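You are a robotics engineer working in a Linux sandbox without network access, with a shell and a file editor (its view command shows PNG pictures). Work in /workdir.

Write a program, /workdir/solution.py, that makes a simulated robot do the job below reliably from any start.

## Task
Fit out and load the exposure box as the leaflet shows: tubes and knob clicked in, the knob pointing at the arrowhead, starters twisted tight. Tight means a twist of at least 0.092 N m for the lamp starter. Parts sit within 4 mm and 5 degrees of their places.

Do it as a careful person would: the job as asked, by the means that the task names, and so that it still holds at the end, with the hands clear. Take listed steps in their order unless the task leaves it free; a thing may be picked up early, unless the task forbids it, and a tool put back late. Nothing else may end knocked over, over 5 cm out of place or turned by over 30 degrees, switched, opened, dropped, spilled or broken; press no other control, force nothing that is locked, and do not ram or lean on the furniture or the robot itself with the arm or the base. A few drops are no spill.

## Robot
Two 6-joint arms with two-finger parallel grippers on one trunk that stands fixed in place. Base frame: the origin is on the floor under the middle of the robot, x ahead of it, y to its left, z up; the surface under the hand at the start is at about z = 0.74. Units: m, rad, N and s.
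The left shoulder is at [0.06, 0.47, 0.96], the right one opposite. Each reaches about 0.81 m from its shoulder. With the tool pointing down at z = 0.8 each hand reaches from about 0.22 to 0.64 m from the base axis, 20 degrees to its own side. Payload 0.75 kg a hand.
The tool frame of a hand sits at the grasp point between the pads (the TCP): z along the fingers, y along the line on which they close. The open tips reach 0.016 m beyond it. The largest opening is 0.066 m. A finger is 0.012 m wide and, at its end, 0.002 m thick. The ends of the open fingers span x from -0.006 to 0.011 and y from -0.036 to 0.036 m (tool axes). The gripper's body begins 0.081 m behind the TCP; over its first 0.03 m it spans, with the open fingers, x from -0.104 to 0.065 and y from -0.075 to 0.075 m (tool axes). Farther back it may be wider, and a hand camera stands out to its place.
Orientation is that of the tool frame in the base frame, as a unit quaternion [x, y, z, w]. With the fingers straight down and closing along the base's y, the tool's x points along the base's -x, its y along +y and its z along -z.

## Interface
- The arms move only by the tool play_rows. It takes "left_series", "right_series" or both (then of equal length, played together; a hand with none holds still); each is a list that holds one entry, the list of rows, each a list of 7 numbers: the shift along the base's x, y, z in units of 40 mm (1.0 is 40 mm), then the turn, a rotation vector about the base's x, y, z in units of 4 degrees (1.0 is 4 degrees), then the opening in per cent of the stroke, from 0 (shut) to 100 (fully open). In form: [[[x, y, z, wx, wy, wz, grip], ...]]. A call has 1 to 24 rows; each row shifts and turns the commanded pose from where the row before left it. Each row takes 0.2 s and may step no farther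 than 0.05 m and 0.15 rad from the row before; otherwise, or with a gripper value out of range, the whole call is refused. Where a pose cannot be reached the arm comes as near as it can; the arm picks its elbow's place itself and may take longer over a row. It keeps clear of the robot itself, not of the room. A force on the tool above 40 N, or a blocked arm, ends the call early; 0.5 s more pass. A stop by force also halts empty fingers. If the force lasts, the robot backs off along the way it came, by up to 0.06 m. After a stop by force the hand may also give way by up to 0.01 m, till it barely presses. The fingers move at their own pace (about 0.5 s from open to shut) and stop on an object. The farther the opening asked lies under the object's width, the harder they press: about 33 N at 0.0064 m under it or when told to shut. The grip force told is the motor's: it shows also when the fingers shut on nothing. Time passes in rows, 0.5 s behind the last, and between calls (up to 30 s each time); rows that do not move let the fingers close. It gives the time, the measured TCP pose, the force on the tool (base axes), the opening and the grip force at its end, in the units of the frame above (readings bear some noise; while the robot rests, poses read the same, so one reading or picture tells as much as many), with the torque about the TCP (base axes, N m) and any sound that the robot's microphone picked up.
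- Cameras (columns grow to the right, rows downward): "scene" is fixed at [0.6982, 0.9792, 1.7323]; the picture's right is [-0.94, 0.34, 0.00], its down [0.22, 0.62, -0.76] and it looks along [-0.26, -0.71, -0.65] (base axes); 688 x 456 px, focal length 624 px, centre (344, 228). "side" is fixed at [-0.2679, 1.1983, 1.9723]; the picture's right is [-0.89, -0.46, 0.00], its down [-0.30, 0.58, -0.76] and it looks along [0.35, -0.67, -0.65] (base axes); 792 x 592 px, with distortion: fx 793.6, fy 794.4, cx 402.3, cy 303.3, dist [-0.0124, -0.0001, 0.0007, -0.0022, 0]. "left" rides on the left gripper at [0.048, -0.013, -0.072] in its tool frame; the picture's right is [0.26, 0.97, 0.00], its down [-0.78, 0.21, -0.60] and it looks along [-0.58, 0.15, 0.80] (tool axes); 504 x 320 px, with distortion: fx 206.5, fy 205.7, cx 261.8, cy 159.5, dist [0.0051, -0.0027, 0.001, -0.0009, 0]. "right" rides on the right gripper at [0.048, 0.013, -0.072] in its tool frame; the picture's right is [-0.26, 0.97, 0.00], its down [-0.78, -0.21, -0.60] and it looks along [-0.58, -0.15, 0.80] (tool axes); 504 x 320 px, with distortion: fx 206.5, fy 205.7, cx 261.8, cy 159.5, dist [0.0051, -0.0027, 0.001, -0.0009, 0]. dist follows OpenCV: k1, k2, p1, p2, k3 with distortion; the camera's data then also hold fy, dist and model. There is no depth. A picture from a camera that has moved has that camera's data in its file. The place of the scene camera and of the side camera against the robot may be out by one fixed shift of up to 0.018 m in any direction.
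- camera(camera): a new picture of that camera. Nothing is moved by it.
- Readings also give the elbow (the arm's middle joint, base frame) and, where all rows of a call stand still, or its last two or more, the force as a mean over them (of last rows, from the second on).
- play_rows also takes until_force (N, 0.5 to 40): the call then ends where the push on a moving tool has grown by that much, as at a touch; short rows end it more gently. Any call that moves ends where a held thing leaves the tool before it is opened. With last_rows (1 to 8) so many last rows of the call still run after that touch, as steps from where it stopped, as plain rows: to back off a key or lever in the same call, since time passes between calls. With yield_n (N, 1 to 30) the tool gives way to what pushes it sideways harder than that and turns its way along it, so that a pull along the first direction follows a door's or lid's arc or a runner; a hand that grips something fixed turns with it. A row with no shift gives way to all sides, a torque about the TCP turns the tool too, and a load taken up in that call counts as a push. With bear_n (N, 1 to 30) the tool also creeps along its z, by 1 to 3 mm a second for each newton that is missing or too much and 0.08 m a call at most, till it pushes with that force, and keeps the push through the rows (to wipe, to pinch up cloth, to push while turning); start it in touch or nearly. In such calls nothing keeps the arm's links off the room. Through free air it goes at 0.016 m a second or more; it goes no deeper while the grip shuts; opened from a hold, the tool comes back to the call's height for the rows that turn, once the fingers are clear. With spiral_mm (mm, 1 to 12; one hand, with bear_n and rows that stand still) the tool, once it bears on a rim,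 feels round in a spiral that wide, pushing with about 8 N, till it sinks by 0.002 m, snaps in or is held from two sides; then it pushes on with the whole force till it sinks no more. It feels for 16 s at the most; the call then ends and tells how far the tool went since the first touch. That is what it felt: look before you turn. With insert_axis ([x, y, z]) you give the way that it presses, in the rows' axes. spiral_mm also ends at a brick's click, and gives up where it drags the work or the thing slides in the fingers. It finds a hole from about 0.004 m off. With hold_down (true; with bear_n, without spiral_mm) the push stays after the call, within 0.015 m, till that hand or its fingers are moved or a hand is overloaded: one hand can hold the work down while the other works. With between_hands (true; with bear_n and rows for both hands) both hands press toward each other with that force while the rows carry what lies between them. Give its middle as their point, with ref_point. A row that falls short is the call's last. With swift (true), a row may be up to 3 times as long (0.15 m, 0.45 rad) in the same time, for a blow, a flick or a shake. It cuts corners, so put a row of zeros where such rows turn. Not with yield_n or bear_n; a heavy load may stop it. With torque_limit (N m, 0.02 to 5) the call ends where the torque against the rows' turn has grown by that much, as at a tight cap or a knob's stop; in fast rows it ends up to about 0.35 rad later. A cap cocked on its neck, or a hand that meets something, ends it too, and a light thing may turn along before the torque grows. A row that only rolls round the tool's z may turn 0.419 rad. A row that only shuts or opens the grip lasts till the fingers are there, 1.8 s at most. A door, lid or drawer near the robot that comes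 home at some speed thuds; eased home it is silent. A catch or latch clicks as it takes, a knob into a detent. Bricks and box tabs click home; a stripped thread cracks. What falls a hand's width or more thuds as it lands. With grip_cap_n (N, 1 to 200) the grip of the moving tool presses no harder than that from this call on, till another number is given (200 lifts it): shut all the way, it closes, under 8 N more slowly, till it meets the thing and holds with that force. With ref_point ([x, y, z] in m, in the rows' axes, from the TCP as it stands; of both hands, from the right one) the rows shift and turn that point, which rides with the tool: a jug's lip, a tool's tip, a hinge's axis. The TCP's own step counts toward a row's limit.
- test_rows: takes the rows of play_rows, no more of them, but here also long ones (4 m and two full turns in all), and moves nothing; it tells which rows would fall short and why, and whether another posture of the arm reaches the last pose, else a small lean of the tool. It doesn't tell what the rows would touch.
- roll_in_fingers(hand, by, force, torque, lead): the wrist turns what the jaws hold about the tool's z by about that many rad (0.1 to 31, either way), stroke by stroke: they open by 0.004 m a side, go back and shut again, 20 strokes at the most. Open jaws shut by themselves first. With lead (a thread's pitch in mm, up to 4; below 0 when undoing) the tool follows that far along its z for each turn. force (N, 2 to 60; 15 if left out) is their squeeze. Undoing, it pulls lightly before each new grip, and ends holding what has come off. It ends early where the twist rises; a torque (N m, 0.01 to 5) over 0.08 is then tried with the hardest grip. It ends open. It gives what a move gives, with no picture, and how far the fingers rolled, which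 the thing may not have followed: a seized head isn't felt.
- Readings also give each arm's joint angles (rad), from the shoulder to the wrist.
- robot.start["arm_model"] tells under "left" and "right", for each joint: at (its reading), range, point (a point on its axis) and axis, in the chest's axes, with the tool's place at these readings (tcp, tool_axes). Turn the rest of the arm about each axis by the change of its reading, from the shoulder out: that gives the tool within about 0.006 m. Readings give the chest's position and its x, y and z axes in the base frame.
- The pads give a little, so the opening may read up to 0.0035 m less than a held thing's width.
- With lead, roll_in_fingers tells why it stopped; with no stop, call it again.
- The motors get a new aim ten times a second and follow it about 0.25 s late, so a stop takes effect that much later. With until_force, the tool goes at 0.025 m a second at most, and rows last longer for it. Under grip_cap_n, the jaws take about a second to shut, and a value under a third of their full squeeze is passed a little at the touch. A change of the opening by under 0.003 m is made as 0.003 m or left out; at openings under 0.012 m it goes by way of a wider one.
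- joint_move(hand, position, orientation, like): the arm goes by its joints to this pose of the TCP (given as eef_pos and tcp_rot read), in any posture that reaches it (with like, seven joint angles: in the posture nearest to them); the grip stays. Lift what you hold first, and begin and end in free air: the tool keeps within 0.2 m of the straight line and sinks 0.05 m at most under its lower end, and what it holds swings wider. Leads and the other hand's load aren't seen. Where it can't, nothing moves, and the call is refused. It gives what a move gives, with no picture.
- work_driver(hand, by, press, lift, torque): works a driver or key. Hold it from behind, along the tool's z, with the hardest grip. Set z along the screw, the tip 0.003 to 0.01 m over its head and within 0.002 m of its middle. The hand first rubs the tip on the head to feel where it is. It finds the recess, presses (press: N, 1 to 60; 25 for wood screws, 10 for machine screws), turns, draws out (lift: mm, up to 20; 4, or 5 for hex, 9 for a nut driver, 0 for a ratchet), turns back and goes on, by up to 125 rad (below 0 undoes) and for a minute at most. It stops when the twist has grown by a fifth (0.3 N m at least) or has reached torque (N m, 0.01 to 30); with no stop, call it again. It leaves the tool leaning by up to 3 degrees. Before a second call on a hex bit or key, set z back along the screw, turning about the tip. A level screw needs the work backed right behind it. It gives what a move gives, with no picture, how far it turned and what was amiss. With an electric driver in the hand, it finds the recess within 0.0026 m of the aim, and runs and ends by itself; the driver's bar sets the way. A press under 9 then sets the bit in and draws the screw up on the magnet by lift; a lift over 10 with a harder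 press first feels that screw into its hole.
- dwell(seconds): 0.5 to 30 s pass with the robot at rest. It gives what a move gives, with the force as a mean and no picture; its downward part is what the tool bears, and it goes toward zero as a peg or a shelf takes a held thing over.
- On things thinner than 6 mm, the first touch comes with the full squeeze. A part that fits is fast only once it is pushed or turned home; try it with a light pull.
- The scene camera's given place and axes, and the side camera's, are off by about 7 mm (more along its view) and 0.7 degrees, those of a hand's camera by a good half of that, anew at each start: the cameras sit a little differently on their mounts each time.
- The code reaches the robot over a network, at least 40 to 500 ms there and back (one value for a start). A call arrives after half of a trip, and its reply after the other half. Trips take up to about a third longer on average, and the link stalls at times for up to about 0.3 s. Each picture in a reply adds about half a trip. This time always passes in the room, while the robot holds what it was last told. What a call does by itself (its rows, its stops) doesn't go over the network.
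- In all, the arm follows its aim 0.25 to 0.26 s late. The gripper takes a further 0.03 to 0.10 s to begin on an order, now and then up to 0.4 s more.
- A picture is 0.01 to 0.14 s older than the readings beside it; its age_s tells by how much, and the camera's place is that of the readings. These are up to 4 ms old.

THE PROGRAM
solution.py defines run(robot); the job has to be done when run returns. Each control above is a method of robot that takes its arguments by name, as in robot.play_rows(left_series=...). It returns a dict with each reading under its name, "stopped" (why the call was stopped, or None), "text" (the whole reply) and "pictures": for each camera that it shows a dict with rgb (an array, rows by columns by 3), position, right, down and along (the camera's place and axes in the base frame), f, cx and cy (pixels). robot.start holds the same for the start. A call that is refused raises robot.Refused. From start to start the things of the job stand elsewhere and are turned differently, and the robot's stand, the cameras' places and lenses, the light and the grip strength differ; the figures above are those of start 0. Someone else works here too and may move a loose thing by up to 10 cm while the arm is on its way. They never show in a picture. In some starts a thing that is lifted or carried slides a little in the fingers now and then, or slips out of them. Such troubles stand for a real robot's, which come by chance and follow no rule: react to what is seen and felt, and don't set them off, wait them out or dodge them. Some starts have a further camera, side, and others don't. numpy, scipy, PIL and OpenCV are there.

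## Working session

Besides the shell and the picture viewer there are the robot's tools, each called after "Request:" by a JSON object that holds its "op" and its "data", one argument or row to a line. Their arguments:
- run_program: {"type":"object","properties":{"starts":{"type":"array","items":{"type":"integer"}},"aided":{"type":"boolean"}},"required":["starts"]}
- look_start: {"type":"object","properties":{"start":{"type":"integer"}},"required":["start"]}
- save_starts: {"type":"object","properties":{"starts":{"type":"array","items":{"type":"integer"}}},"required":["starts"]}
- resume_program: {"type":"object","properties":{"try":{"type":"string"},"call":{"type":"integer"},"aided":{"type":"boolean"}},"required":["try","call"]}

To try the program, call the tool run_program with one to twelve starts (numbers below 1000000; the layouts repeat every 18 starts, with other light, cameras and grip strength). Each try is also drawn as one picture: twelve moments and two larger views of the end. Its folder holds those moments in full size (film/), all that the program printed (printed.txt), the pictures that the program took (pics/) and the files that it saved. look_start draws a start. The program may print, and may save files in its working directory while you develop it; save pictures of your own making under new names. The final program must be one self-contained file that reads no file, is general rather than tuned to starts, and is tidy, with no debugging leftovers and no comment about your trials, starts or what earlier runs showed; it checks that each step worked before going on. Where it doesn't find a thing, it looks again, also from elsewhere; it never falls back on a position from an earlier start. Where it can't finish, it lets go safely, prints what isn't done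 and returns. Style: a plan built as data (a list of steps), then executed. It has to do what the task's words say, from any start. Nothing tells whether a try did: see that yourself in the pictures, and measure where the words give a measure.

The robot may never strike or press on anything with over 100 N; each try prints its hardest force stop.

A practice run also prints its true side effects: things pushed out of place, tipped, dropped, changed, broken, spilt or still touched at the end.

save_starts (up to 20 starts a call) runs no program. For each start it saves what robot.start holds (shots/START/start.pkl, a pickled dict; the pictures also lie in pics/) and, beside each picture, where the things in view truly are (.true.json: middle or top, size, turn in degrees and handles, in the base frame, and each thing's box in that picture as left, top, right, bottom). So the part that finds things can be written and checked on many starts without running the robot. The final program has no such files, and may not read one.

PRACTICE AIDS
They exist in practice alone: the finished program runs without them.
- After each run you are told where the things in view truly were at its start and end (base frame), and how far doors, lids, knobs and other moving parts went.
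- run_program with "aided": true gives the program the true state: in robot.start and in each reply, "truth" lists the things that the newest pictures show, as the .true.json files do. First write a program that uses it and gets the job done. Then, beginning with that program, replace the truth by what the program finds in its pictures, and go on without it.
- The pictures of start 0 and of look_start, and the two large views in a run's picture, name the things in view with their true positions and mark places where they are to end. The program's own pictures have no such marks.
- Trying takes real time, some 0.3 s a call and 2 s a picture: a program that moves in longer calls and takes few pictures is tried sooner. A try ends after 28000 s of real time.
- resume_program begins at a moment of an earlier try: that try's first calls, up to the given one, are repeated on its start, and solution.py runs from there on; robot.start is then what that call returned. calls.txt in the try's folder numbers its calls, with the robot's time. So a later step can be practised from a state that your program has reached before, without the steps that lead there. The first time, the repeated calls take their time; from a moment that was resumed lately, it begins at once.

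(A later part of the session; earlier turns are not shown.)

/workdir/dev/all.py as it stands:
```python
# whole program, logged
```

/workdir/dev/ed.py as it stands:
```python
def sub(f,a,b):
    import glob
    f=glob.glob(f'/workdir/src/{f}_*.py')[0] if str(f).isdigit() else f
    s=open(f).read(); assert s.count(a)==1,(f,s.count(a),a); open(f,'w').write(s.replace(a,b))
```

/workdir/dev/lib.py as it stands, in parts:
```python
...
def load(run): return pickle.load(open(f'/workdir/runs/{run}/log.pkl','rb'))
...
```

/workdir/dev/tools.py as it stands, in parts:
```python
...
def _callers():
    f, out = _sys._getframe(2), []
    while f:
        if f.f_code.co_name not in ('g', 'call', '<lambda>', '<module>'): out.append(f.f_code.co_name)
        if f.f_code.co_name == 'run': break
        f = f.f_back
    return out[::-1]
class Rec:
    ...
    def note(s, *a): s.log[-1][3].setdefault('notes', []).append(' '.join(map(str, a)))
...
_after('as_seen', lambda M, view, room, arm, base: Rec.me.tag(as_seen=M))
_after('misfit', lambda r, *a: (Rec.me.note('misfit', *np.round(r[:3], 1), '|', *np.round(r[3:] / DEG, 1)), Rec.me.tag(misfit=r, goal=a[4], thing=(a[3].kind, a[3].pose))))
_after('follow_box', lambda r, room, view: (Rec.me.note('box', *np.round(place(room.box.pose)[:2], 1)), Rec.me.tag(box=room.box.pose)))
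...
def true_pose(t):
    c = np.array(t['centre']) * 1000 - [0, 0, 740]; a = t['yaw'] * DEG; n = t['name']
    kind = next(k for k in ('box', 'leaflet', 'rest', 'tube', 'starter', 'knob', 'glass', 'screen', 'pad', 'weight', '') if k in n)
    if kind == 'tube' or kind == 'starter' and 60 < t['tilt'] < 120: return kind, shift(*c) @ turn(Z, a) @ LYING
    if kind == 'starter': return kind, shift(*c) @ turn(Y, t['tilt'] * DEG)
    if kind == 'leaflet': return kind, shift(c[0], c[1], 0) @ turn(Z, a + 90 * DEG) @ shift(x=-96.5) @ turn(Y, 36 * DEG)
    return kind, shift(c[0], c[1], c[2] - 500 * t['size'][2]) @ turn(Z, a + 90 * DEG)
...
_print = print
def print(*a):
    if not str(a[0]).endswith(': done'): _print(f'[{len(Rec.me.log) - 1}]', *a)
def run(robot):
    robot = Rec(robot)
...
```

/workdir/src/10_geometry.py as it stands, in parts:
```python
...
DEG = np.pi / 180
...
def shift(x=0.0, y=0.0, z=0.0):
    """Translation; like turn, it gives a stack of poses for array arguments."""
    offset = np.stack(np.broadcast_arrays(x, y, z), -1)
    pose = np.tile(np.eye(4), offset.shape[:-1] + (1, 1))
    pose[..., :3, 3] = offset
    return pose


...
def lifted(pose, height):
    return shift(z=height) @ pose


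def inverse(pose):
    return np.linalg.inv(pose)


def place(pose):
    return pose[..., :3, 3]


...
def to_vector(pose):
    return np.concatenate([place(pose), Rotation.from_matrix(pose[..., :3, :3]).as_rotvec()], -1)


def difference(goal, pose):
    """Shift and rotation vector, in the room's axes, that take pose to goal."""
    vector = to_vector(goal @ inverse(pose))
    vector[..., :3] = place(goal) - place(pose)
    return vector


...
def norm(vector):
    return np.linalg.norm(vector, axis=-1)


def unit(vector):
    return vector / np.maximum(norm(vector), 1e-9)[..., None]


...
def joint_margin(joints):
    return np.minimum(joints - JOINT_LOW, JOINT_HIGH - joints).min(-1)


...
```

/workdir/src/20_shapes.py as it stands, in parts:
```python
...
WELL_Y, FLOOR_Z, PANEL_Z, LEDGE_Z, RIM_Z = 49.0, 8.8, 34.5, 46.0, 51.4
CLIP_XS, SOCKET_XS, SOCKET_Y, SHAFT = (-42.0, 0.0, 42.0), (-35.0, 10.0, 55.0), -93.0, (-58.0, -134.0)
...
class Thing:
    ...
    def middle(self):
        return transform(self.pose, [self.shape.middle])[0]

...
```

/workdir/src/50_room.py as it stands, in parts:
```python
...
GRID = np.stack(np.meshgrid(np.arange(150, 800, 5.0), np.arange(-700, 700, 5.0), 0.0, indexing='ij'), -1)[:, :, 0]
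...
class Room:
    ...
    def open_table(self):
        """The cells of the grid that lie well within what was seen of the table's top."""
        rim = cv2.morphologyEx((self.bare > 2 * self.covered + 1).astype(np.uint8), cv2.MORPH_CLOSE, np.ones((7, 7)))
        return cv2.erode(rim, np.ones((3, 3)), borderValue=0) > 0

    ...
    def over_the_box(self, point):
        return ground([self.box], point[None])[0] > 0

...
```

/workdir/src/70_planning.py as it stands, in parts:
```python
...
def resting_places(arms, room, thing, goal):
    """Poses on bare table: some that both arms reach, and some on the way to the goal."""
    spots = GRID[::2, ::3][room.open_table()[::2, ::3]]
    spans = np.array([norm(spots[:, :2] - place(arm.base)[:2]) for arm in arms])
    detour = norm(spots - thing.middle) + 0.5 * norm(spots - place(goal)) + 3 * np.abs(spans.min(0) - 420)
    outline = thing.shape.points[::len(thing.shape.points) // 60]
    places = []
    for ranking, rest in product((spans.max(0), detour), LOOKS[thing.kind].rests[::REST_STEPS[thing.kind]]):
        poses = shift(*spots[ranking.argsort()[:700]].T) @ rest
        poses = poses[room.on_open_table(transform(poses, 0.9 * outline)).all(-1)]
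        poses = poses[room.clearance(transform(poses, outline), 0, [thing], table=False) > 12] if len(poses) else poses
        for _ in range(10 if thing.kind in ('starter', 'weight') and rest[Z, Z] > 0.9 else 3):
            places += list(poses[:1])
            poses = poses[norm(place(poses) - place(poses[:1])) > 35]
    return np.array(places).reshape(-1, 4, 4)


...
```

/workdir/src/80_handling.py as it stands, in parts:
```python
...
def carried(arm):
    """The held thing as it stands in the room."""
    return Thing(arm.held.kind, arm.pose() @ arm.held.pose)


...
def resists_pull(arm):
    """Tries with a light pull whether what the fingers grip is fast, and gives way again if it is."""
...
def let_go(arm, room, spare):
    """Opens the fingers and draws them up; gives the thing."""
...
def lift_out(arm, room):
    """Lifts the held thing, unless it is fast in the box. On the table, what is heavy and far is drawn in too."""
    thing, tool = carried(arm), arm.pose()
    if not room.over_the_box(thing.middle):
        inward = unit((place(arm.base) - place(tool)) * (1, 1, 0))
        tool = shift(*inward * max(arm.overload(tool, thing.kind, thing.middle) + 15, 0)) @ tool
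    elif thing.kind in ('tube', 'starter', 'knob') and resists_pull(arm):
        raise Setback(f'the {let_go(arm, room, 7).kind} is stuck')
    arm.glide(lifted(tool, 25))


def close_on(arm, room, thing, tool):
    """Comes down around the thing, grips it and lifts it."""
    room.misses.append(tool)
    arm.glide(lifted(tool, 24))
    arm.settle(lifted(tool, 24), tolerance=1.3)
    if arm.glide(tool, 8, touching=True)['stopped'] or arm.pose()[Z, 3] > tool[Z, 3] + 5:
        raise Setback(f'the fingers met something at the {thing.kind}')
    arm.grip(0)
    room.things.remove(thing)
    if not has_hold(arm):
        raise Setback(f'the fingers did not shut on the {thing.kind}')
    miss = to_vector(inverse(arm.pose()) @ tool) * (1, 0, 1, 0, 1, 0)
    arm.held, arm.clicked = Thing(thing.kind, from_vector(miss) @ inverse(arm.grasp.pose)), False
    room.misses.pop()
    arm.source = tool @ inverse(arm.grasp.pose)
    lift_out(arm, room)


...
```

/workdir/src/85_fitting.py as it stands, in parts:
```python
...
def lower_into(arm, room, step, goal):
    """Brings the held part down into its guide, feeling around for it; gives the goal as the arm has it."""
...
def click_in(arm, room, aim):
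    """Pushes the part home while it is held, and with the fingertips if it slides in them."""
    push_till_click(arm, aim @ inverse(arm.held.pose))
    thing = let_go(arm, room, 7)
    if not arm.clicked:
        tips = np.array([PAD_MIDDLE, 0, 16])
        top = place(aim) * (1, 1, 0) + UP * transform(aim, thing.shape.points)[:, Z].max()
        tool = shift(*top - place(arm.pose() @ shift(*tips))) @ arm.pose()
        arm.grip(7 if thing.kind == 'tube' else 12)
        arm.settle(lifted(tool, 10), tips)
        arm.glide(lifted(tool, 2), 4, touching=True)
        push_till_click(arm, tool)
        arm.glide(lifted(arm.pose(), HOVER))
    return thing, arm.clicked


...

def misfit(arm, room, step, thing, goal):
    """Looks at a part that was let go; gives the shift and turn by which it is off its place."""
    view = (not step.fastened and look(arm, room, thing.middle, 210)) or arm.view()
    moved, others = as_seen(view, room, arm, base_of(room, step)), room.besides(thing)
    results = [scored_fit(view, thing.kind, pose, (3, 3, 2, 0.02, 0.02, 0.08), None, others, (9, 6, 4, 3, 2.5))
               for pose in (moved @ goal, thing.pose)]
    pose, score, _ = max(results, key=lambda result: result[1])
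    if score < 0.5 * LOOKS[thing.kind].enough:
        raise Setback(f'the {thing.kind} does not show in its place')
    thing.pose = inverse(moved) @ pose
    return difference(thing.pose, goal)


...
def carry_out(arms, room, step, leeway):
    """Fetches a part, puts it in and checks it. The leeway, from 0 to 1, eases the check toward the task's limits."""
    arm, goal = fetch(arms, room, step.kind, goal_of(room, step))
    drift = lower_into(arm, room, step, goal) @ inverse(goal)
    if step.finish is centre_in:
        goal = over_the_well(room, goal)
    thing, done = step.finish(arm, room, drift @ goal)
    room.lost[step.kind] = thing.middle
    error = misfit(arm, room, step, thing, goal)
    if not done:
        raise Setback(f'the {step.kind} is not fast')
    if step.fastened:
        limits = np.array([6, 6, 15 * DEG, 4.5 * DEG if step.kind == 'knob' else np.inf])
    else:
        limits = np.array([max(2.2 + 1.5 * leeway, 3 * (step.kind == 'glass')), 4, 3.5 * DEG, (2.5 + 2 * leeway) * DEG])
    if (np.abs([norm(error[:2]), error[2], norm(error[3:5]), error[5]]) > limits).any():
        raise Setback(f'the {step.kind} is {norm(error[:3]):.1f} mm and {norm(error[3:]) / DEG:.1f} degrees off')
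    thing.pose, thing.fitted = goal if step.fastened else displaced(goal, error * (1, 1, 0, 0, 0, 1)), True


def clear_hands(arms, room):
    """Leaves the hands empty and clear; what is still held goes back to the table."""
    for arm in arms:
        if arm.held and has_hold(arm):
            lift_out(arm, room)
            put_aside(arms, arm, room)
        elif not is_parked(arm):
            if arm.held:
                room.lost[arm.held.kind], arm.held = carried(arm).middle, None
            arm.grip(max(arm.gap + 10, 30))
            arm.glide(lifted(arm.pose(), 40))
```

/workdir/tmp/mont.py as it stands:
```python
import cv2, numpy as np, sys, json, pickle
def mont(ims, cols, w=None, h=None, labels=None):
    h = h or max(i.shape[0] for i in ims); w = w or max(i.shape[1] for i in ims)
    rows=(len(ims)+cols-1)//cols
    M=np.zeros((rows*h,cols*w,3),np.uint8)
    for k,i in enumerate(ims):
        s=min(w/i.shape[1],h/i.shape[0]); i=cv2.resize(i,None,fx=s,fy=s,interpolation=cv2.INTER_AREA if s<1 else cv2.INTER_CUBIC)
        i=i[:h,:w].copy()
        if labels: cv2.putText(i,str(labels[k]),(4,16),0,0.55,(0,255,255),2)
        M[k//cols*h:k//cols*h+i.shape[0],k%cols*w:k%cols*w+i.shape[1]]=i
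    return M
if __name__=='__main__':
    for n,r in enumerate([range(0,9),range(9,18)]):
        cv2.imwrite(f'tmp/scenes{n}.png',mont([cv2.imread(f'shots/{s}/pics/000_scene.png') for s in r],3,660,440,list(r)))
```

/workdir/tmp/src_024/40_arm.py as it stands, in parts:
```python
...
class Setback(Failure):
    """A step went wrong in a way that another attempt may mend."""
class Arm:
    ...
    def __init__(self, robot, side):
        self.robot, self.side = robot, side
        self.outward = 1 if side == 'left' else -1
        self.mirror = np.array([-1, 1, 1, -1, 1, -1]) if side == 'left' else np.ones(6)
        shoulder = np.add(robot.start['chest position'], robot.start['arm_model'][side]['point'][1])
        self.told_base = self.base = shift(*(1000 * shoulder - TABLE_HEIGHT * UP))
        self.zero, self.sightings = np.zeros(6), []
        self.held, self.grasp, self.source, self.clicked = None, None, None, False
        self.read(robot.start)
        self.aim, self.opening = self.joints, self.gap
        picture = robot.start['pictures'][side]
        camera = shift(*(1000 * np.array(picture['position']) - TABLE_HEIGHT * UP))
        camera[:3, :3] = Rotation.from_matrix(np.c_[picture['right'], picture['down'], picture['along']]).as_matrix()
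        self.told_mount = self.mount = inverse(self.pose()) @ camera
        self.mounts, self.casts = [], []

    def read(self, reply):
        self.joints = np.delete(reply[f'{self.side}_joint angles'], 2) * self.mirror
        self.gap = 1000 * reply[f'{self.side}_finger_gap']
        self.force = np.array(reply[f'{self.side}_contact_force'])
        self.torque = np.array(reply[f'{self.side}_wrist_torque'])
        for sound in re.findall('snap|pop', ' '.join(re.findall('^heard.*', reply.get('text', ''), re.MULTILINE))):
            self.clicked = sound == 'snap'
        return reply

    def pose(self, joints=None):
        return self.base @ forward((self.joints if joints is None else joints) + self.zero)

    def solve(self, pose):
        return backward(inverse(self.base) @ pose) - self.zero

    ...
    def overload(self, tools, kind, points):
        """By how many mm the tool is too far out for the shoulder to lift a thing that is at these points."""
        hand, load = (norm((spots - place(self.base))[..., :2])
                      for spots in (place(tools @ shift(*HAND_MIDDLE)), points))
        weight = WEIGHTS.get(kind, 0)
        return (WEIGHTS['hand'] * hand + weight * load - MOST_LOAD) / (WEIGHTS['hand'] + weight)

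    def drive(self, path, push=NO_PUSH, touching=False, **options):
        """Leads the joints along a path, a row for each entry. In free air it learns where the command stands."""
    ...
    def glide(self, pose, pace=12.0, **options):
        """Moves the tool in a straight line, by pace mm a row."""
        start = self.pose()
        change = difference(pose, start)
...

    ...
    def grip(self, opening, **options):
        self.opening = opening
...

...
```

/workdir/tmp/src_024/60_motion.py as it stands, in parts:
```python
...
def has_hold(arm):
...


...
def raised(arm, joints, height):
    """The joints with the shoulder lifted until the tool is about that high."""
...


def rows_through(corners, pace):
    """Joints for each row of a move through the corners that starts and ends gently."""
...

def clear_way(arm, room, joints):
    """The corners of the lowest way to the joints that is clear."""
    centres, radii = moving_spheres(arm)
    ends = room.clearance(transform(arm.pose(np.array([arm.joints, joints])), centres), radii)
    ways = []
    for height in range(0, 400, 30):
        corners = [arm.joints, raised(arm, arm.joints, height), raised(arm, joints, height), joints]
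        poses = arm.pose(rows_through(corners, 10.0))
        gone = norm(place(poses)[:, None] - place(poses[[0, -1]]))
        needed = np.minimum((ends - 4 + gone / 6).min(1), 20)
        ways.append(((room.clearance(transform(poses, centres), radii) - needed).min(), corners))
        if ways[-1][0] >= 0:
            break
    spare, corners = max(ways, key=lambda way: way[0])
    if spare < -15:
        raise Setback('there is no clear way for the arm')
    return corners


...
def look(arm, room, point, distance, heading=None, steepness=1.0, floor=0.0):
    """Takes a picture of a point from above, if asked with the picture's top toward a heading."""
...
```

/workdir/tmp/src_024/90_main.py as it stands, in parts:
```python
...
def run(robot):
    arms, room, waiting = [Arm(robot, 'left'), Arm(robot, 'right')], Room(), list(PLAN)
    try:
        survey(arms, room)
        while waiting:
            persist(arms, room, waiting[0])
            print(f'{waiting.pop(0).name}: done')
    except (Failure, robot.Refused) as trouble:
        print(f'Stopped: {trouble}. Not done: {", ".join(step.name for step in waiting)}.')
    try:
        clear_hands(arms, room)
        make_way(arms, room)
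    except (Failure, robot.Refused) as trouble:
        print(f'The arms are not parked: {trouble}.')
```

```bash
cd /workdir && cat dev/tr.py dev/logs.py dev/lib.py dev/ed.py build.sh; ls runs/024_start64 | head -30
```

```text
"""trace: python dev/tr.py RUN [first last | step]"""
exec(open('/workdir/dev/lib.py').read())
np.set_printoptions(precision=1)
run=sys.argv[1]; log=load(run) if run!='mock' else pickle.load(open('/workdir/tmp/log.pkl','rb'))
a=sys.argv[2:]
tb=[true_pose(t)[1] for e in log for t in e[2].get('truth',[]) if 'box' in t['name']]; eb=[t['box'] for *_,t in log if 'box' in t]
W=eb[0]@inverse(tb[0]) if tb and eb else None
def V(v,d=1): return '('+','.join(f'{x:.{d}f}' for x in v)+')'
if not a:
    last=None
    for i,(n,kw,r,t) in enumerate(log):
        if t.get('step')!=last: last=t.get('step'); print(f"\n{i} t={r.get('time_s',0):.0f} cpu={t.get('cpu',0):.0f} {last}:",end=' ')
        for x in t.get('notes',[]): print(f'[{i}]',x,end=' ')
        if r.get('stopped'): print(f'[{i}] STOP',r['stopped'][:40],end=' ')
    print(); sys.exit()
for i,(n,kw,r,t) in enumerate(log):
    if not (int(a[0])<=i<=int(a[1]) if a[0].isdigit() else t.get('step','').replace(' ','')==a[0]): continue
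    st='>'.join(x for x in t.get('stack',[])[-4:] if x not in('command','drive','run','persist','carry_out','view')); s=t.get('side')
    o=f'{i} {s and s[0]} {st}'
    if n=='play_rows' and 'pose' not in t: continue
    if n=='play_rows':
        o+=' '+V(place(t['pose']))
        if 'goal' in t: o+=' err'+V(place(t['pose'])-place(t['goal']))
        if np.any(t.get('push',0)): o+=f" push{-t['push'][2]:.0f}"
        if 'travel' not in st: o+=' F'+V(r[s+'_contact_force'],0)+f" g{1000*r[s+'_finger_gap']:.1f}"
        if 'twist' in st: o+=f" Tz{r[s+'_wrist_torque'][2]:.2f} j6 {t['joints'][5]/DEG:.0f}"
        if t['held'] and 'travel' not in st: o+=' held'+V(place(t['pose']@t['held'][1]))
        if t['held'] and 'travel' not in st and W is not None and r.get('truth'):
            P=t['pose']@t['held'][1]; T=[(W@true_pose(x)[1],x['tilt']) for x in r['truth'] if true_pose(x)[0]==t['held'][0]]
            if T: M,tl=min(T,key=lambda M:norm(place(M[0])-place(P))); o+=' true'+V(place(M))+f' {tl:.0f}'+(f' yaw{np.arctan2(M[1,0],M[0,0])/DEG:.0f}/{np.arctan2(P[1,0],P[0,0])/DEG:.0f}' if t['held'][0] in('knob','screen','pad','glass') else '')
        o+=' '.join(' '+l[:90] for l in r['text'].split('\n') if l.startswith('heard') or 'reach' in l)+(' STOP '+r['stopped'][:60] if r.get('stopped') else '')
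    elif n=='camera':
        if 'as_seen' in t: o+=' seen'+V(place(t['as_seen']@t['pose']@inverse(t['mount']))-place(t['pose']@inverse(t['mount'])))
        if 'held_after' in t:
            d=difference(t['held_after'],t['held'][1]); o+=' inhand'+V(d[:3])+V(d[3:]/DEG)
            if W is not None:
                P=t['pose']@inverse(t['mount'])@t['held_after']; T=[W@M for k,M in map(true_pose,r['truth']) if k==t['held'][0]]
                if T: M=min(T,key=lambda M:norm(place(M)-place(P))); o+=' est-true'+V(place(P)-place(M))+' tilt%.1f'%min(x['tilt'] if true_pose(x)[0]==t['held'][0] and norm(place(W@true_pose(x)[1])-place(M))<.1 else 999 for x in r['truth'])
    print(o,*[x.replace('array','').replace('np.True_','T').replace('np.False_','F') for x in t.get('notes',[])])
import pickle, json, cv2, numpy as np, glob, os
from kin import *
def load(run):
    return pickle.load(open(f'/workdir/runs/{run}/log.pkl','rb'))
def rgb(run,i,cam):
    return cv2.imread(f'/workdir/runs/{run}/pics/{i:03d}_{cam}.png')[:,:,::-1].copy()
def pose(r,s): return np.array(r[s+'_eef_pos']),Rot.from_quat(r[s+'_tcp_rot']).as_matrix()
def commanded(log):
    c={s:pose(log[0][2],s) for s in('left','right')}; out=[]
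    for name,kw,r,tag in log:
        for s in c:
            for row in kw.get(s+'_series',[[]])[0]:
                c[s]=(c[s][0]+np.array(row[:3])*0.04,Rot.from_rotvec(np.radians(row[3:6])*4).as_matrix()@c[s][1])
        out.append(dict(c))
    return out
_maps={}
def rgb(run,i,cam):
    """picture of camera call i (files are matched by order)"""
    if run not in _maps:
        log=load(run); m={}
        for c in('left','right','scene','side'):
            files=sorted(glob.glob(f'/workdir/runs/{run}/pics/*_{c}.png'),key=lambda f:int(os.path.basename(f).split('_')[0]))
            idx=[k for k,e in enumerate(log) if c in (e[2].get('pictures') or {})]
            m.update({(k,c):f for k,f in zip(idx[::-1],files[::-1])})
        _maps[run]=m
    return cv2.imread(_maps[run][i,cam])[:,:,::-1].copy()
"""loads the sources as one namespace, for offline work"""
import glob as _g, pickle, json, os, time, sys
sys.path.insert(0,'/workdir/tmp')
for _f in sorted(_g.glob('/workdir/src/[1-8]*.py')): exec(compile(open(_f).read(),_f,'exec'))
from mont import mont
np.set_printoptions(precision=2,suppress=True,linewidth=200)
def load(run): return pickle.load(open(f'/workdir/runs/{run}/log.pkl','rb'))
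_maps={}
def picture(run,log,i,cam):
    if run not in _maps:
        m={}
        for c in('left','right','scene','side'):
            files=sorted(_g.glob(f'/workdir/runs/{run}/pics/*_{c}.png'),key=lambda f:int(os.path.basename(f).split('_')[0]))
            idx=[k for k,e in enumerate(log) if c in (e[2].get('pictures') or {})]
            m.update({(k,c):f for k,f in zip(idx[::-1],files[::-1])})
        _maps[run]=m
    return dict(log[i][2]['pictures'][cam],rgb=cv2.imread(_maps[run][i,cam])[:,:,::-1].copy())
def draw(v,items=(),k=2,mask=False,gamma=0.75):
    im=255*(np.clip(v.rgb[:,:,::-1],0,255)/255)**gamma
    if mask: im[...,2]+=60*(1-v.free)
    im=cv2.resize(np.clip(im,0,255).astype(np.uint8),None,fx=k,fy=k,interpolation=cv2.INTER_CUBIC)
    for kind,M in items:
        for p in (visible_edges(v,SHAPES[kind],M,())[1]+0.5)*k-0.5: cv2.circle(im,(int(p[0]*16),int(p[1]*16)),12,(0,0,255),-1,cv2.LINE_AA,4)
    return im
def show(ims,cols,w,h,labels=None): cv2.imwrite('/workdir/tmp/a.png',mont(ims,cols,w,h,labels) if labels else mont(ims,cols,w,h))
def told(p):
    M=shift(*(np.array(p['position'])*1000-[0,0,740])); M[:3,:3]=Rotation.from_matrix(np.array([p['right'],p['down'],p['along']]).T).as_matrix(); return M
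def tcp(r,s):
    M=shift(*(np.array(r[s+'_eef_pos'])*1000-[0,0,740])); M[:3,:3]=Rotation.from_quat(r[s+'_tcp_rot']).as_matrix(); return M
def plot(D,w=420,h=280,title='',dots=False,x=None):
    D=np.asarray(D,float).reshape(len(D),-1); im=np.full((h,w,3),255,np.uint8); lo,hi=min(D.min(),0),max(D.max(),0)+1e-9
    x=np.arange(len(D)) if x is None else np.asarray(x,float); xs=35+(x-x.min())/max(np.ptp(x),1e-9)*(w-45); fy=lambda y:h-12-(y-lo)/(hi-lo)*(h-30)
    st=10**np.floor(np.log10((hi-lo)/2)); st*=2 if (hi-lo)/st>10 else 1
    for y in np.arange(np.ceil(lo/st)*st,hi,st): cv2.line(im,(30,int(fy(y))),(w,int(fy(y))),(215,215,215) if abs(y)>1e-9 else (0,0,0)); cv2.putText(im,f'{y:g}'[:5],(0,int(fy(y))+4),0,.38,(0,0,0))
    for c,d in zip([(0,0,220),(0,160,0),(220,0,0),(0,170,220),(200,0,200),(120,120,120)],D.T):
        P=np.c_[xs,fy(d)].astype(np.int32)
        if dots:
            for p in P: cv2.circle(im,tuple(p),2,c,-1)
        else: cv2.polylines(im,[P],False,c,1,cv2.LINE_AA)
    cv2.putText(im,f'{title} x:{x.min():.3g}..{x.max():.3g}',(40,12),0,.45,(0,0,0)); return im
exec(open('/workdir/dev/tools.py').read().split('def true_pose')[1].split('def extra')[0].join(['def true_pose','']))
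_casts={}
def cast_of(run,log,side):
    if (run,side) not in _casts:
        c=[view_at(run,log,i,0).own_cast() for i in [i for i,e in enumerate(log) if e[0]=='camera' and e[1]['camera']==side][:18]]
        _casts[run,side]=np.median([x for x in c if x is not None],0)
    return _casts[run,side]
def views(run,whats,log=None):
    """(view, tags, true things in the estimated world) with the final calibration"""
    log=log or load(run); cal={t['side']:t['cal'] for _,_,_,t in log if 'cal' in t}
    tb=[true_pose(t)[1] for e in log for t in e[2].get('truth',[]) if 'box' in t['name']][0]; W=views.W=cal["right"][3]@inverse(tb)
    for i,(n,kw,r,t) in enumerate(log):
        if n=='camera' and t.get('what') in whats:
            zero,base,mount=cal[t['side']][:3]; v=View(picture(run,log,i,t['side']),base@forward(t['joints']+zero)@mount,cast_of(run,log,t['side']))
            for side,part in product((-1,1),(np.vstack([FINGER_TIP,FINGER_WAIST,FINGER_ROOT]),KNUCKLE)): v.cover(transform(inverse(mount),on_finger(part,t['gap'],side)))
            T=[true_pose(x) for x in r['truth']]
            yield v,t,[Thing(k,W@M) for k,M in T if k in SHAPES]
def crop(v,items,k=3,pad=12):
    uv=np.vstack([v.project(transform(M,SHAPES[kd].points)) for kd,M in items]); lo=np.clip(uv.min(0)-pad,0,v.size-8).astype(int)*k; hi=np.clip(uv.max(0)+pad,8,v.size).astype(int)*k
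    return draw(v,items,k)[lo[1]:hi[1],lo[0]:hi[0]]
RUNS8=[f'008_start{n}' for n in(0,2,3,6,10,15)]
def layout(k):
    """arms and a room from the truth of a saved start"""
    class R: start=pickle.load(open(f'/workdir/shots/{k}/start.pkl','rb'))
    T={}
    for f in _g.glob(f'/workdir/shots/{k}/pics/*.true.json'):
        for t in json.load(open(f))['things']: T[t['name'],tuple(np.round(t['centre'],2))]=t
    room=Room(); room.things+=[Thing(*true_pose(t)) for t in T.values() if true_pose(t)[0] in SHAPES]
    room.box.fitted=True; room.bare=5.*((GRID[...,0]>room.box.pose[0,3]-200)&(abs(GRID[...,1])<650))
    for t in T.values():
        if "rest" in t["name"]: room.covered=9.*(abs(transform(inverse(true_pose(t)[1]),GRID)[...,:2])<52).all(-1)
    return [Arm(R,'left'),Arm(R,'right')],room
def shots_of(run,whats,log=None):
    """(index, view as the program had it, tags, true things in the estimated world)"""
    log=log or load(run); cal={t['side']:t['cal'] for _,_,_,t in log if 'cal' in t}
    tb=[true_pose(t)[1] for e in log for t in e[2].get('truth',[]) if 'box' in t['name']][0]; W=views.W=cal["right"][3]@inverse(tb)
    for i,(n,kw,r,t) in enumerate(log):
        if n=='camera' and t.get('what') in whats:
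            v=View(picture(run,log,i,t['side']),t['pose'],cast_of(run,log,t['side']))
            for side,part in product((-1,1),(np.vstack([FINGER_TIP,FINGER_WAIST,FINGER_ROOT]),KNUCKLE)): v.cover(transform(inverse(t['mount']),on_finger(part,t['gap'],side)))
            yield i,v,t,[Thing(k,W@M) for k,M in map(true_pose,r['truth']) if k in SHAPES]

def view_at(run,log,i,cast=1):
    """the picture of call i as the program had it"""
    t=log[i][3]; v=View(picture(run,log,i,t['side']),t['pose'],cast_of(run,log,t['side']) if cast else np.zeros(3)); v.joints=t['joints']
    for side,part in product((-1,1),(np.vstack([FINGER_TIP,FINGER_WAIST,FINGER_ROOT]),KNUCKLE)): v.cover(transform(inverse(t['mount']),on_finger(part,t['gap'],side)))
    return v
def world(log):
    """true -> estimated world"""
    return [t['box'] for *_,t in log if 'box' in t][0]@inverse([true_pose(t)[1] for e in log for t in e[2].get('truth',[]) if 'box' in t['name']][0])

def replay_view(a,run,log,i):
    """Arm.view of the present code on a logged picture"""
    t=log[i][3]; a.joints,a.gap=t['joints'],t['gap']
    class R:
        @staticmethod
        def camera(camera): return dict(pictures={camera:picture(run,log,i,camera)})
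    a.robot=R; return a.view()
def stored(kind,*whats):
    if not hasattr(stored,'D'): stored.D=pickle.load(open('/workdir/tmp/views.pkl','rb'))
    for d in stored.D:
        if d['kind']==kind and d['what'] in whats:
            v=View(dict(d['pic'],rgb=cv2.imread(d['file'])[:,:,::-1].copy()),d['pose'],d['cast'])
            for side,part in product((-1,1),(np.vstack([FINGER_TIP,FINGER_WAIST,FINGER_ROOT]),KNUCKLE)): v.cover(transform(inverse(d['mount']),on_finger(part,d['gap'],side)))
            yield d,v
def err_of(P,M):
    """error of P against truth M in the truth's axes (mm, deg), modulo half turns"""
    e=to_vector(inverse(M)@P)
    if abs(e[5])>2: e=to_vector(inverse(M)@P@turn(Z,np.pi))
    return e*[1,1,1,1/DEG,1/DEG,1/DEG]
def sub(f,a,b):
    import glob
    f=glob.glob(f'/workdir/src/{f}_*.py')[0] if str(f).isdigit() else f
    s=open(f).read(); assert s.count(a)==1,(f,s.count(a),a); open(f,'w').write(s.replace(a,b))
#!/bin/bash
# build.sh [dev files]  -> solution.py ; without an argument the final program
cd /workdir
files=$(ls src/[1-9]*.py); if [ -n "$1" ]; then files="$files dev/tools.py $*"; fi
python - $files <<'P'
import sys
open('solution.py','w').write('\n\n\n'.join(open(f).read().strip('\n') for f in sys.argv[1:])+'\n')
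P
python -c "import ast;ast.parse(open('/workdir/solution.py').read())" && wc -l solution.py
calls.txt
ck_125_tube2.pkl
ck_169_tube3.pkl
ck_234_starter1.pkl
ck_265_starter2.pkl
ck_299_starter3.pkl
ck_357_knob.pkl
ck_382_glass.pkl
ck_406_screen.pkl
ck_426_pad.pkl
ck_467_weight1.pkl
ck_487_weight2.pkl
ck_74_tube1.pkl
film
film.png
log.pkl
pics
printed.txt
solution.py
```

```bash
cd /workdir && cat > tmp/ends.py <<'E'
"""true end errors per run: python tmp/ends.py RUNPREFIX..."""
exec(open('/workdir/dev/lib.py').read())
import collections
for run in sorted(r for p in sys.argv[1:] for r in os.listdir('/workdir/runs') if r.startswith(p)):
    try: log=load(run)
    except Exception: continue
    last={}
    for e in log:
        for t in e[2].get('truth',[]): last[t['name'],t.get('id')]=t
    box=[t for (n,_),t in last.items() if 'box' in n]
    if not box: continue
    B=true_pose(box[0])[1]; out=[]
    for (n,_),t in last.items():
        k,M=true_pose(t)
        if k in('knob','glass','screen','pad'):
            v=to_vector(inverse(B)@M); p=v[:2]-(SHAFT if k=='knob' else (0,WELL_Y)); a=v[5]/DEG
            if k!='knob' and k!='glass': a=(a+90)%180-90
            out.append(f'{k} {p[0]:.1f},{p[1]:.1f} z{v[2]:.1f} {a:.1f}')
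    print(run,' | '.join(sorted(out)))
E
python tmp/ends.py 018 020 024; python - <<'E'
import pickle
log=pickle.load(open('/workdir/runs/024_start64/log.pkl','rb'))
print(log[-1][2]['truth'][:2])
E
```

```text
018_start18 glass 172.0,316.0 z0.0 -80.0 | knob 0.0,0.0 z34.5 0.0 | pad -149.0,-295.0 z0.0 -4.0 | screen -97.0,374.0 z0.0 15.0
018_start20 glass 127.0,303.0 z0.0 -125.0 | knob 82.0,-284.0 z-0.5 70.0 | pad -150.0,-287.0 z0.0 2.0 | screen -116.0,273.0 z0.0 12.0
018_start24 glass -1.0,0.0 z46.0 0.0 | knob -1.0,1.0 z34.5 0.0 | pad 0.0,0.0 z53.0 -1.0 | screen 0.0,-1.0 z51.0 -1.0
018_start29 glass 211.0,294.0 z0.0 101.0 | knob 0.0,0.0 z34.5 5.0 | pad -119.0,-387.0 z0.0 -89.0 | screen -68.0,233.0 z0.0 15.0
018_start30 glass 1.0,-1.0 z46.0 0.0 | knob 0.0,0.0 z34.5 0.0 | pad 4.0,-3.0 z53.0 0.0 | screen 3.0,-3.0 z51.0 0.0
018_start34 glass 0.0,0.0 z46.0 0.0 | knob 0.0,0.0 z34.5 1.0 | pad -3.0,0.0 z53.0 1.0 | screen -1.0,-2.0 z51.0 0.0
020_start38 glass 1.0,-1.0 z46.0 0.0 | knob -1.0,1.0 z34.5 -1.0 | pad 0.0,-1.0 z53.0 0.0 | screen 2.0,-2.0 z51.0 0.0
020_start49 glass 1.0,0.0 z46.0 0.0 | knob -1.0,0.0 z34.5 0.0 | pad 0.0,2.0 z53.0 -1.0 | screen 0.0,2.0 z51.0 -1.0
020_start53 glass 0.0,0.0 z46.0 0.0 | knob 0.0,0.0 z34.5 0.0 | pad 0.0,3.0 z53.0 -1.0 | screen -1.0,1.0 z51.0 0.0
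024_start55 glass 1.0,-1.0 z46.0 0.0 | knob 0.0,0.0 z34.5 0.0 | pad 0.0,0.0 z53.0 0.0 | screen 1.0,0.0 z51.0 -1.0
024_start58 glass -1.0,0.0 z46.0 0.0 | knob 0.0,0.0 z34.5 1.0 | pad -1.0,-2.0 z53.0 0.0 | screen -1.0,-1.0 z51.0 0.0
024_start59 glass -1.0,0.0 z46.0 0.0 | knob 0.0,0.0 z34.5 0.0 | pad 2.0,0.0 z53.0 0.0 | screen 1.0,1.0 z51.0 0.0
024_start63 glass 0.0,-1.0 z46.0 0.0 | knob 0.0,0.0 z34.5 -1.0 | pad -1.0,1.0 z53.0 -1.0 | screen 0.0,0.0 z51.0 0.0
024_start64 glass 0.0,-1.0 z46.0 0.0 | knob -1.0,0.0 z34.5 0.0 | pad 1.0,0.0 z53.0 0.0 | screen 1.0,0.0 z51.0 0.0
024_start68 glass 1.0,1.0 z46.0 0.0 | knob 0.0,1.0 z34.5 1.0 | pad 0.0,0.0 z53.0 0.0 | screen 0.0,0.0 z51.0 0.0
[{'name': 'framed glass', 'centre': [0.435, 0.099, 0.795], 'size': [0.208, 0.156, 0.018], 'yaw': -90.0, 'tilt': 0, 'foot_top_z': [0.786, 0.804]}, {'name': 'pink coated screen', 'centre': [0.436, 0.1, 0.805], 'size': [0.179, 0.127, 0.028], 'yaw': 90.0, 'tilt': 0, 'foot_top_z': [0.791, 0.819]}]
```

```bash
cd /workdir && python - <<'E'
exec(open('dev/ed.py').read())
sub(40,"self.held, self.grasp, self.source, self.clicked = None, None, None, False","self.held, self.grasp, self.source, self.clicked, self.fast = None, None, None, False, False")
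sub(40,"self.clicked = sound == 'snap'","self.clicked = self.fast = sound == 'snap'")
sub(60,'''def clear_way(arm, room, joints):''','''def straightened(arm, start, end):
    """Joints between two postures that keep the tool as near the straight line as the arm can."""
    joints = np.linspace(start, end, 7)
    tools = arm.pose(joints)
    bulges = np.linspace(*place(tools[[0, -1]]), len(joints)) - place(tools)
    for share in 1.0, 0.5:
        straight = arm.solve(shift(*share * bulges.T) @ tools)[1:-1]
        if joint_margin(straight).min() > min(joint_margin(joints).min(), 0) and norm(straight - joints[1:-1]).max() < 1:
            return start, *straight, end
    return start, end


def clear_way(arm, room, joints):''')
sub(60,'''    """The corners of the lowest way to the joints that is clear."""''','''    """The corners of the lowest way to the joints that is clear. A load is not swung out beyond the table."""''')
sub(60,'''        corners = [arm.joints, raised(arm, arm.joints, height), raised(arm, joints, height), joints]
''','''        aloft = raised(arm, arm.joints, height), raised(arm, joints, height)
        corners = [arm.joints, *(straightened(arm, *aloft) if arm.held else aloft), joints]
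''')
sub(70,'''    """Poses on bare table: some that both arms reach, and some on the way to the goal."""
    spots = GRID[::2, ::3][room.open_table()[::2, ::3]]
''','''    """Poses well within the bare table: some that both arms reach, and some on the way to the goal."""
    inland = 5 * cv2.distanceTransform(room.open_table().astype(np.uint8), cv2.DIST_L2, 3)[::2, ::3]
    spots, brink = GRID[::2, ::3][inland > 0], 2 * np.maximum(45 - inland[inland > 0], 0)
''')
sub(70,"poses = shift(*spots[ranking.argsort()[:700]].T) @ rest","poses = shift(*spots[(ranking + brink).argsort()[:700]].T) @ rest")
sub(80,'''    """Lifts the held thing, unless it is fast in the box. On the table, what is heavy and far is drawn in too."""
    thing, tool = carried(arm), arm.pose()
    if not room.over_the_box(thing.middle):
        inward = unit((place(arm.base) - place(tool)) * (1, 1, 0))
        tool = shift(*inward * max(arm.overload(tool, thing.kind, thing.middle) + 15, 0)) @ tool
    elif thing.kind in ('tube', 'starter', 'knob') and resists_pull(arm):
        raise Setback(f'the {let_go(arm, room, 7).kind} is stuck')
    arm.glide(lifted(tool, 25))
''','''    """Lifts the held thing, unless it is fast in the box; tells whether it came.

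    On the table, what is heavy and far out is drawn in too.
    """
    thing, tool = carried(arm), arm.pose()
    in_the_box = room.over_the_box(thing.middle)
    arm.fast = in_the_box and thing.kind in ('tube', 'starter', 'knob') and resists_pull(arm)
    if not arm.fast:
        inward = 0 if in_the_box else max(arm.overload(tool, thing.kind, thing.middle) + 15, 0)
        arm.glide(shift(*inward * unit(place(arm.base)[:2] - place(tool)[:2]), 25) @ tool)
    return not arm.fast
''')
sub(80,'''    """Comes down around the thing, grips it and lifts it."""''','''    """Comes down around the thing and grips it."""''')
sub(80,'''    arm.source = tool @ inverse(arm.grasp.pose)
    lift_out(arm, room)
''','''    arm.source = tool @ inverse(arm.grasp.pose)
''')
sub(80,'''        close_on(arm, room, thing, tool)
        if leg.last:
''','''        close_on(arm, room, thing, tool)
        if not lift_out(arm, room) and norm(difference(leg.end, arm.source) * np.repeat([1, 15], 3)) > 9:
            raise Setback(f'the {kind} is stuck')
        if leg.last:
''')
sub(85,'''    if not arm.clicked:
        tips''','''    if not arm.fast:
        tips''')
sub(85,"    return thing, arm.clicked\n","    return thing, arm.fast\n")
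sub(85,'''def misfit(arm, room, step, thing, goal):
    """Looks at a part that was let go; gives the shift and turn by which it is off its place."""
    view = (not step.fastened and look(arm, room, thing.middle, 210)) or arm.view()
''','''def misfit(arm, room, step, thing, goal, view):
    """The shift and turn by which the picture has a part off its place."""
''')
sub(85,'''    drift = lower_into(arm, room, step, goal) @ inverse(goal)
''','''    drift = np.eye(4) if arm.fast else lower_into(arm, room, step, goal) @ inverse(goal)
''')
sub(85,'''    error = misfit(arm, room, step, thing, goal)
''','''    view = (leeway or not step.fastened) and look(arm, room, thing.middle, 140 if step.fastened else 210)
    error = misfit(arm, room, step, thing, goal, view or arm.view())
''')
sub(85,'''        if arm.held and has_hold(arm):
            lift_out(arm, room)
''','''        if arm.held and has_hold(arm) and lift_out(arm, room):
''')
sub(90,'''    except (Failure, robot.Refused) as trouble:
        print(f'Stopped''','''    except Exception as trouble:
        print(f'Stopped''')
sub(90,'''    except (Failure, robot.Refused) as trouble:
        print(f'The arms''','''    except Exception as trouble:
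        print(f'The arms''')
E
./build.sh dev/all.py; cat dev/mock.py; cat tmp/t97.py
```

```text
2011 solution.py
"""smoke test: python dev/mock.py START  (kinematic robot, crude pictures)"""
import sys, pickle, numpy as np, cv2, os
os.chdir('/workdir/tmp'); S={}; exec(compile(open('/workdir/solution.py').read(),'solution.py','exec'),S); globals().update({k:v for k,v in S.items() if k[0]!='_'})
exec(open('/workdir/dev/tools.py').read().split('def true_pose')[1].split('def extra')[0].join(['def true_pose','']))
RGB=dict(teal=(52,80,95),steel=(170,180,180),white=(225,228,222),paper=(215,220,215),wood=(190,150,85),dark=(50,52,50),lilac=(180,175,220),green=(70,145,95),pink=(190,90,140),brown=(150,88,55),red=(190,62,57),hole=(60,20,20),ply=(190,155,100),plastic=(225,228,222),black=(50,52,50),metal=(190,195,190),mirror=(120,110,95),pane=(112,108,92))
class Mock:
    class Refused(Exception): pass
    def __init__(s,k):
        s.start=pickle.load(open(f'/workdir/shots/{k}/start.pkl','rb')); import json,glob
        T={}
        for f in glob.glob(f'/workdir/shots/{k}/pics/*.true.json'):
            for t in json.load(open(f))['things']: T[t['name'],tuple(np.round(t['centre'],2))]=t
        s.start['truth']=list(T.values()); s.things=[Thing(*true_pose(t)) for t in T.values() if true_pose(t)[0] in SHAPES]; s.t=0
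        s.A={c:Arm(s,c) for c in('left','right')}; s.cmd={c:forward(a.joints) for c,a in s.A.items()}; s.held={}
        pass
    def reply(s,**k):
        r=dict(stopped=None,text='',time_s=s.t,**k)
        for c,a in s.A.items(): r.update({c+'_joint angles':np.insert(np.round(a.joints/.001534)*.001534*a.mirror,2,0),c+'_finger_gap':a.gap/1000,c+'_contact_force':[0,0,0],c+'_wrist_torque':[0,0,0],c+'_finger_force':0})
        return r
    def play_rows(s,**kw):
        fr=sys._getframe(); names=[]
        while fr: names.append(fr.f_code.co_name); fr=fr.f_back
        for c,a in s.A.items():
            for row in kw.get(c+'_series',[[]])[0]:
                v=np.array(row[:6])*np.repeat([40,4*DEG],3); assert norm(v[:3])<=50 and norm(v[3:])<=.15 and 0<=row[6]<=100 and len(kw[c+'_series'][0])<=24
                s.cmd[c]=displaced(s.cmd[c],v); q=backward(s.cmd[c]); a.joints=a.joints if 'push_till_click' in names else np.clip(a.joints,q-.95*a.leads(a.joints,np.ones(6),np.zeros(3)),q-.95*a.leads(a.joints,-np.ones(6),np.zeros(3))); s.t+=.2; g=row[6]*.66
                if c in s.held:
                    t,M=s.held[c]; t.pose=a.pose()@M
                    if g<=a.gap: continue
                    del s.held[c]
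                if g<a.gap:
                    for t in s.things:
                        ys=np.linspace(-a.gap/2,a.gap/2,67); d=t.shape.distance(transform(inverse(t.pose)@a.pose(),np.c_[0*ys+3,ys,0*ys+11]))
                        if t.kind not in('box','rest') and (d<0).any() and np.ptp(ys[d<0])>g:
                            g=np.ptp(ys[d<0]); s.held[c]=t,shift(y=-ys[d<0].mean())@inverse(a.pose())@t.pose
                a.gap=g
        s.t+=.7; r=s.reply()
        if 'push_till_click' in names: r['text']='heard: snap'
        if 'twist_tight' in names: r['left_wrist_torque']=r['right_wrist_torque']=[0,0,.25]
        return r
    def camera(s,camera):
        a=s.A[camera]; p=dict(s.start['pictures'][camera],dist=[0]*5); v=View(p,a.pose()@a.mount); s.t+=.5
        px=np.stack(np.meshgrid(np.arange(504.),np.arange(320.)),-1).reshape(-1,2); R=v.rays(px); P=v.on_level(px,0)
        im=np.where(((P[:,0]>190)&(P[:,0]<850)&(abs(P[:,1])<700))[:,None],(140.,117,94),(110.,130,125)); D=np.full(len(px),1e5)
        for t in s.things:
            M=inverse(t.pose)@v.pose; k=np.flatnonzero(norm(np.cross(unit(R),transform(inverse(M),[t.shape.middle])[0]))<t.shape.radius)
            if not len(k): continue
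            d,c,f=map(np.concatenate,zip(*[t.shape.cast(place(M),R[kk]@M[:3,:3].T) for kk in np.array_split(k,len(k)//4000+1)])); h=d<D[k]; D[k[h]]=d[h]
            for n in set(c[h]): m=h&(c==n); im[k[m]]=np.outer(np.array([.7,.82,1,.88])[f[m]],RGB[n])
            if t.kind=='glass':
                m=h&(c=='pane'); L=transform(M,R[k[m]]*d[m,None]); ink=sample(PRINT_INK.reshape(36,40).astype(np.float32),(L[:,:2]+(40,36))/2) if 0<m.sum()<32000 else np.zeros(m.sum()); im[k[m]]*=(1-.6*np.clip(1.5*ink,0,1))[:,None]
        im=im.reshape(320,504,3).astype(np.uint8)
        for side in(-1,1):
            for part in(np.vstack([FINGER_TIP,FINGER_WAIST]),KNUCKLE): cv2.fillConvexPoly(im,cv2.convexHull((16*v.pixels(transform(inverse(a.mount),on_finger(part,a.gap,side)))).astype(np.int32)),(35,35,35),cv2.LINE_AA,4)
        return dict(pictures={camera:dict(p,rgb=im)},text='',stopped=None,truth=s.start['truth'])
    def __getattr__(s,n): return lambda **k: s.reply()
S['run'](Mock(int(sys.argv[1])))
# carry paths over the table map
exec(open('/workdir/dev/lib.py').read())
import glob
ims=[]
for run in sys.argv[1:]:
    log=load(run); ck=sorted(glob.glob(f'/workdir/runs/{run}/**/ck_*.pkl',recursive=True),key=lambda f:int(os.path.basename(f).split('_')[1]))
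    n,As,R=pickle.load(open(ck[-1],'rb')); room=Room(); room.__dict__.update(R); room.things=[Thing(**t) for t in R['things']]
    im=np.where(room.open_table()[...,None],(190,210,230),(90,90,90)).astype(np.uint8); im=cv2.resize(im,None,fx=3,fy=3,interpolation=cv2.INTER_NEAREST)
    px=lambda P:np.c_[(P[:,1]+700)*.6+1,(P[:,0]-150)*.6+1].astype(np.int32)
    cv2.polylines(im,[px(transform(room.box.pose,[(-84,-159,0),(84,-159,0),(84,159,0),(-84,159,0)]))],True,(120,80,0),2)
    A={a['side']:a for a in As}; col=dict(tube=(200,0,150),starter=(0,150,0),knob=(0,0,0),glass=(200,200,0),screen=(200,100,255),pad=(0,90,150),weight=(0,0,255))
    for n,kw,r,t in log:
        if n=='play_rows' and t.get('held') and 'travel' in t['stack'] and 'path' in t:
            a=A[t['side']]; P=place(a['base']@forward(t['path']+a['zero'])@t['held'][1]); cv2.polylines(im,[px(P)],False,col[t['held'][0]],1,cv2.LINE_AA)
            k=P[:,2].argmax(); cv2.putText(im,'%d'%P[k,2],tuple(map(int,px(P)[k])),0,.3,col[t['held'][0]])
    ims.append(im[:360,60:-60].copy())
show(ims,2,720,360,sys.argv[1:])
```

```bash
cd /workdir && python - <<'E'
exec(open('dev/ed.py').read())
sub('dev/tools.py',"""    if not str(a[0]).endswith(': done'): _print(f'[{len(Rec.me.log) - 1}]', *a)""","""    if not str(a[0]).endswith(': done'): _print(f'[{len(Rec.me.log) - 1}]', *a)
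    if str(a[0]).startswith(('Stopped', 'The arms')) and not isinstance(_sys.exc_info()[1], Failure): _print(_tb.format_exc()[-900:])""")
sub('dev/tools.py',"lambda r, *a: (Rec.me.note('misfit'","lambda r, *a: (Rec.me.note('misfit'")
E
./build.sh dev/all.py; (python dev/mock.py 0 > tmp/mock.out 2>&1 &) ; cat > tmp/slips.py <<'E'
exec(open('/workdir/dev/lib.py').read())
for run in sorted(r for r in os.listdir('/workdir/runs') if r[:3]>='017'):
    try: log=load(run)
    except Exception: continue
    for i,(n,kw,r,t) in enumerate(log):
        if 'left the tool' in (r.get('stopped') or '') or 'held thing' in (r.get('stopped') or ''):
            k=t.get('held') and t['held'][0]
            T=[(x['name'],np.round(np.array(x['centre'])*1000-[0,0,740]),x['tilt']) for e in log[i:i+1] for x in e[2].get('truth',[]) if k and k in x['name']]
            print(run,i,t['step'],'>'.join(t['stack'][-5:-2]),k,np.round(place(t['pose'])),r['stopped'][:100],[l for l in r['text'].split('\n') if l.startswith('heard')])
E
python tmp/slips.py
```

```text
2012 solution.py
018_start20 79 tube 1 carry_out>fetch>close_on None [ 626. -212.   26.] stopped in row 1 (right hand): the held thing left the tool; the commanded pose is now the measured  []
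022_start36 81 glass 0 carry_out>lower_into>travel glass [296.  14. 187.] stopped in row 24 (left hand): the held thing left the tool; the commanded pose is now the measured  []
023_start36 192 glass 3 run>main>travel glass [326.  37. 214.] stopped in row 7 (left hand): the held thing left the tool; the commanded pose is now the measured o []
023_start53 91 glass 0 run>main>travel glass [598. 281.  72.] stopped in row 5 (left hand): the held thing left the tool; the commanded pose is now the measured o []
024_start64 205 tube 3 push_till_click>relax>glide None [401.  96.  56.] stopped in row 3 (left hand): the held thing left the tool; the commanded pose is now the measured o []
024_start68 492 weight 1 carry_out>lower_into>travel weight [286.  14. 150.] stopped in row 5 (left hand): the held thing left the tool; the commanded pose is now the measured o []
024_start68 538 weight 2 carry_out>lower_into>travel weight [288.  10. 120.] stopped in row 5 (left hand): the held thing left the tool; the commanded pose is now the measured o []
```

```bash
cd /workdir && cat > dev/e22.py <<'E'
# whole program with drops injected on the way
_travel = travel
_rng = np.random.default_rng(int(abs(hash(0)) + 1))
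_todo = None
def travel(arm, room, joints):
    global _todo, _rng
    if _todo is None:
        _rng = np.random.default_rng(int(1e4 * abs(sum(arm.robot.start['left_eef_pos']) + sum(arm.robot.start['right_eef_pos']))) % 99991)
        _todo = {f'tube {_rng.integers(1, 4)}', f'starter {_rng.integers(1, 4)}', 'knob', 'glass', 'screen', 'pad', f'weight {_rng.integers(1, 3)}'}
    if arm.held and Rec.me.step in _todo and 'put_aside' not in _callers():
        _todo.discard(Rec.me.step)
        rows = rows_through(clear_way(arm, room, joints), 28.0)
        arm.drive(rows[:max(2, int(_rng.uniform(0.15, 1.0) * len(rows)))])
        print('DROP', arm.held.kind, carried(arm).middle.round())
        Rec.me.note('DROP', carried(arm).middle.round())
        arm.grip(arm.gap + 9); arm.grip(0)
        if not has_hold(arm): raise Setback(f'the {arm.held.kind} slipped from the fingers')
    return _travel(arm, room, joints)
_persist2 = persist
def persist(arms, room, step):
    try: _persist2(arms, room, step)
    except Failure as f:
        print('FAILED', step.name, f)
        if step.kind in ('glass', 'screen', 'pad'): raise
        clear_hands(arms, room)
E
sleep 60; cat tmp/mock.out
```

```text
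(no output)
```

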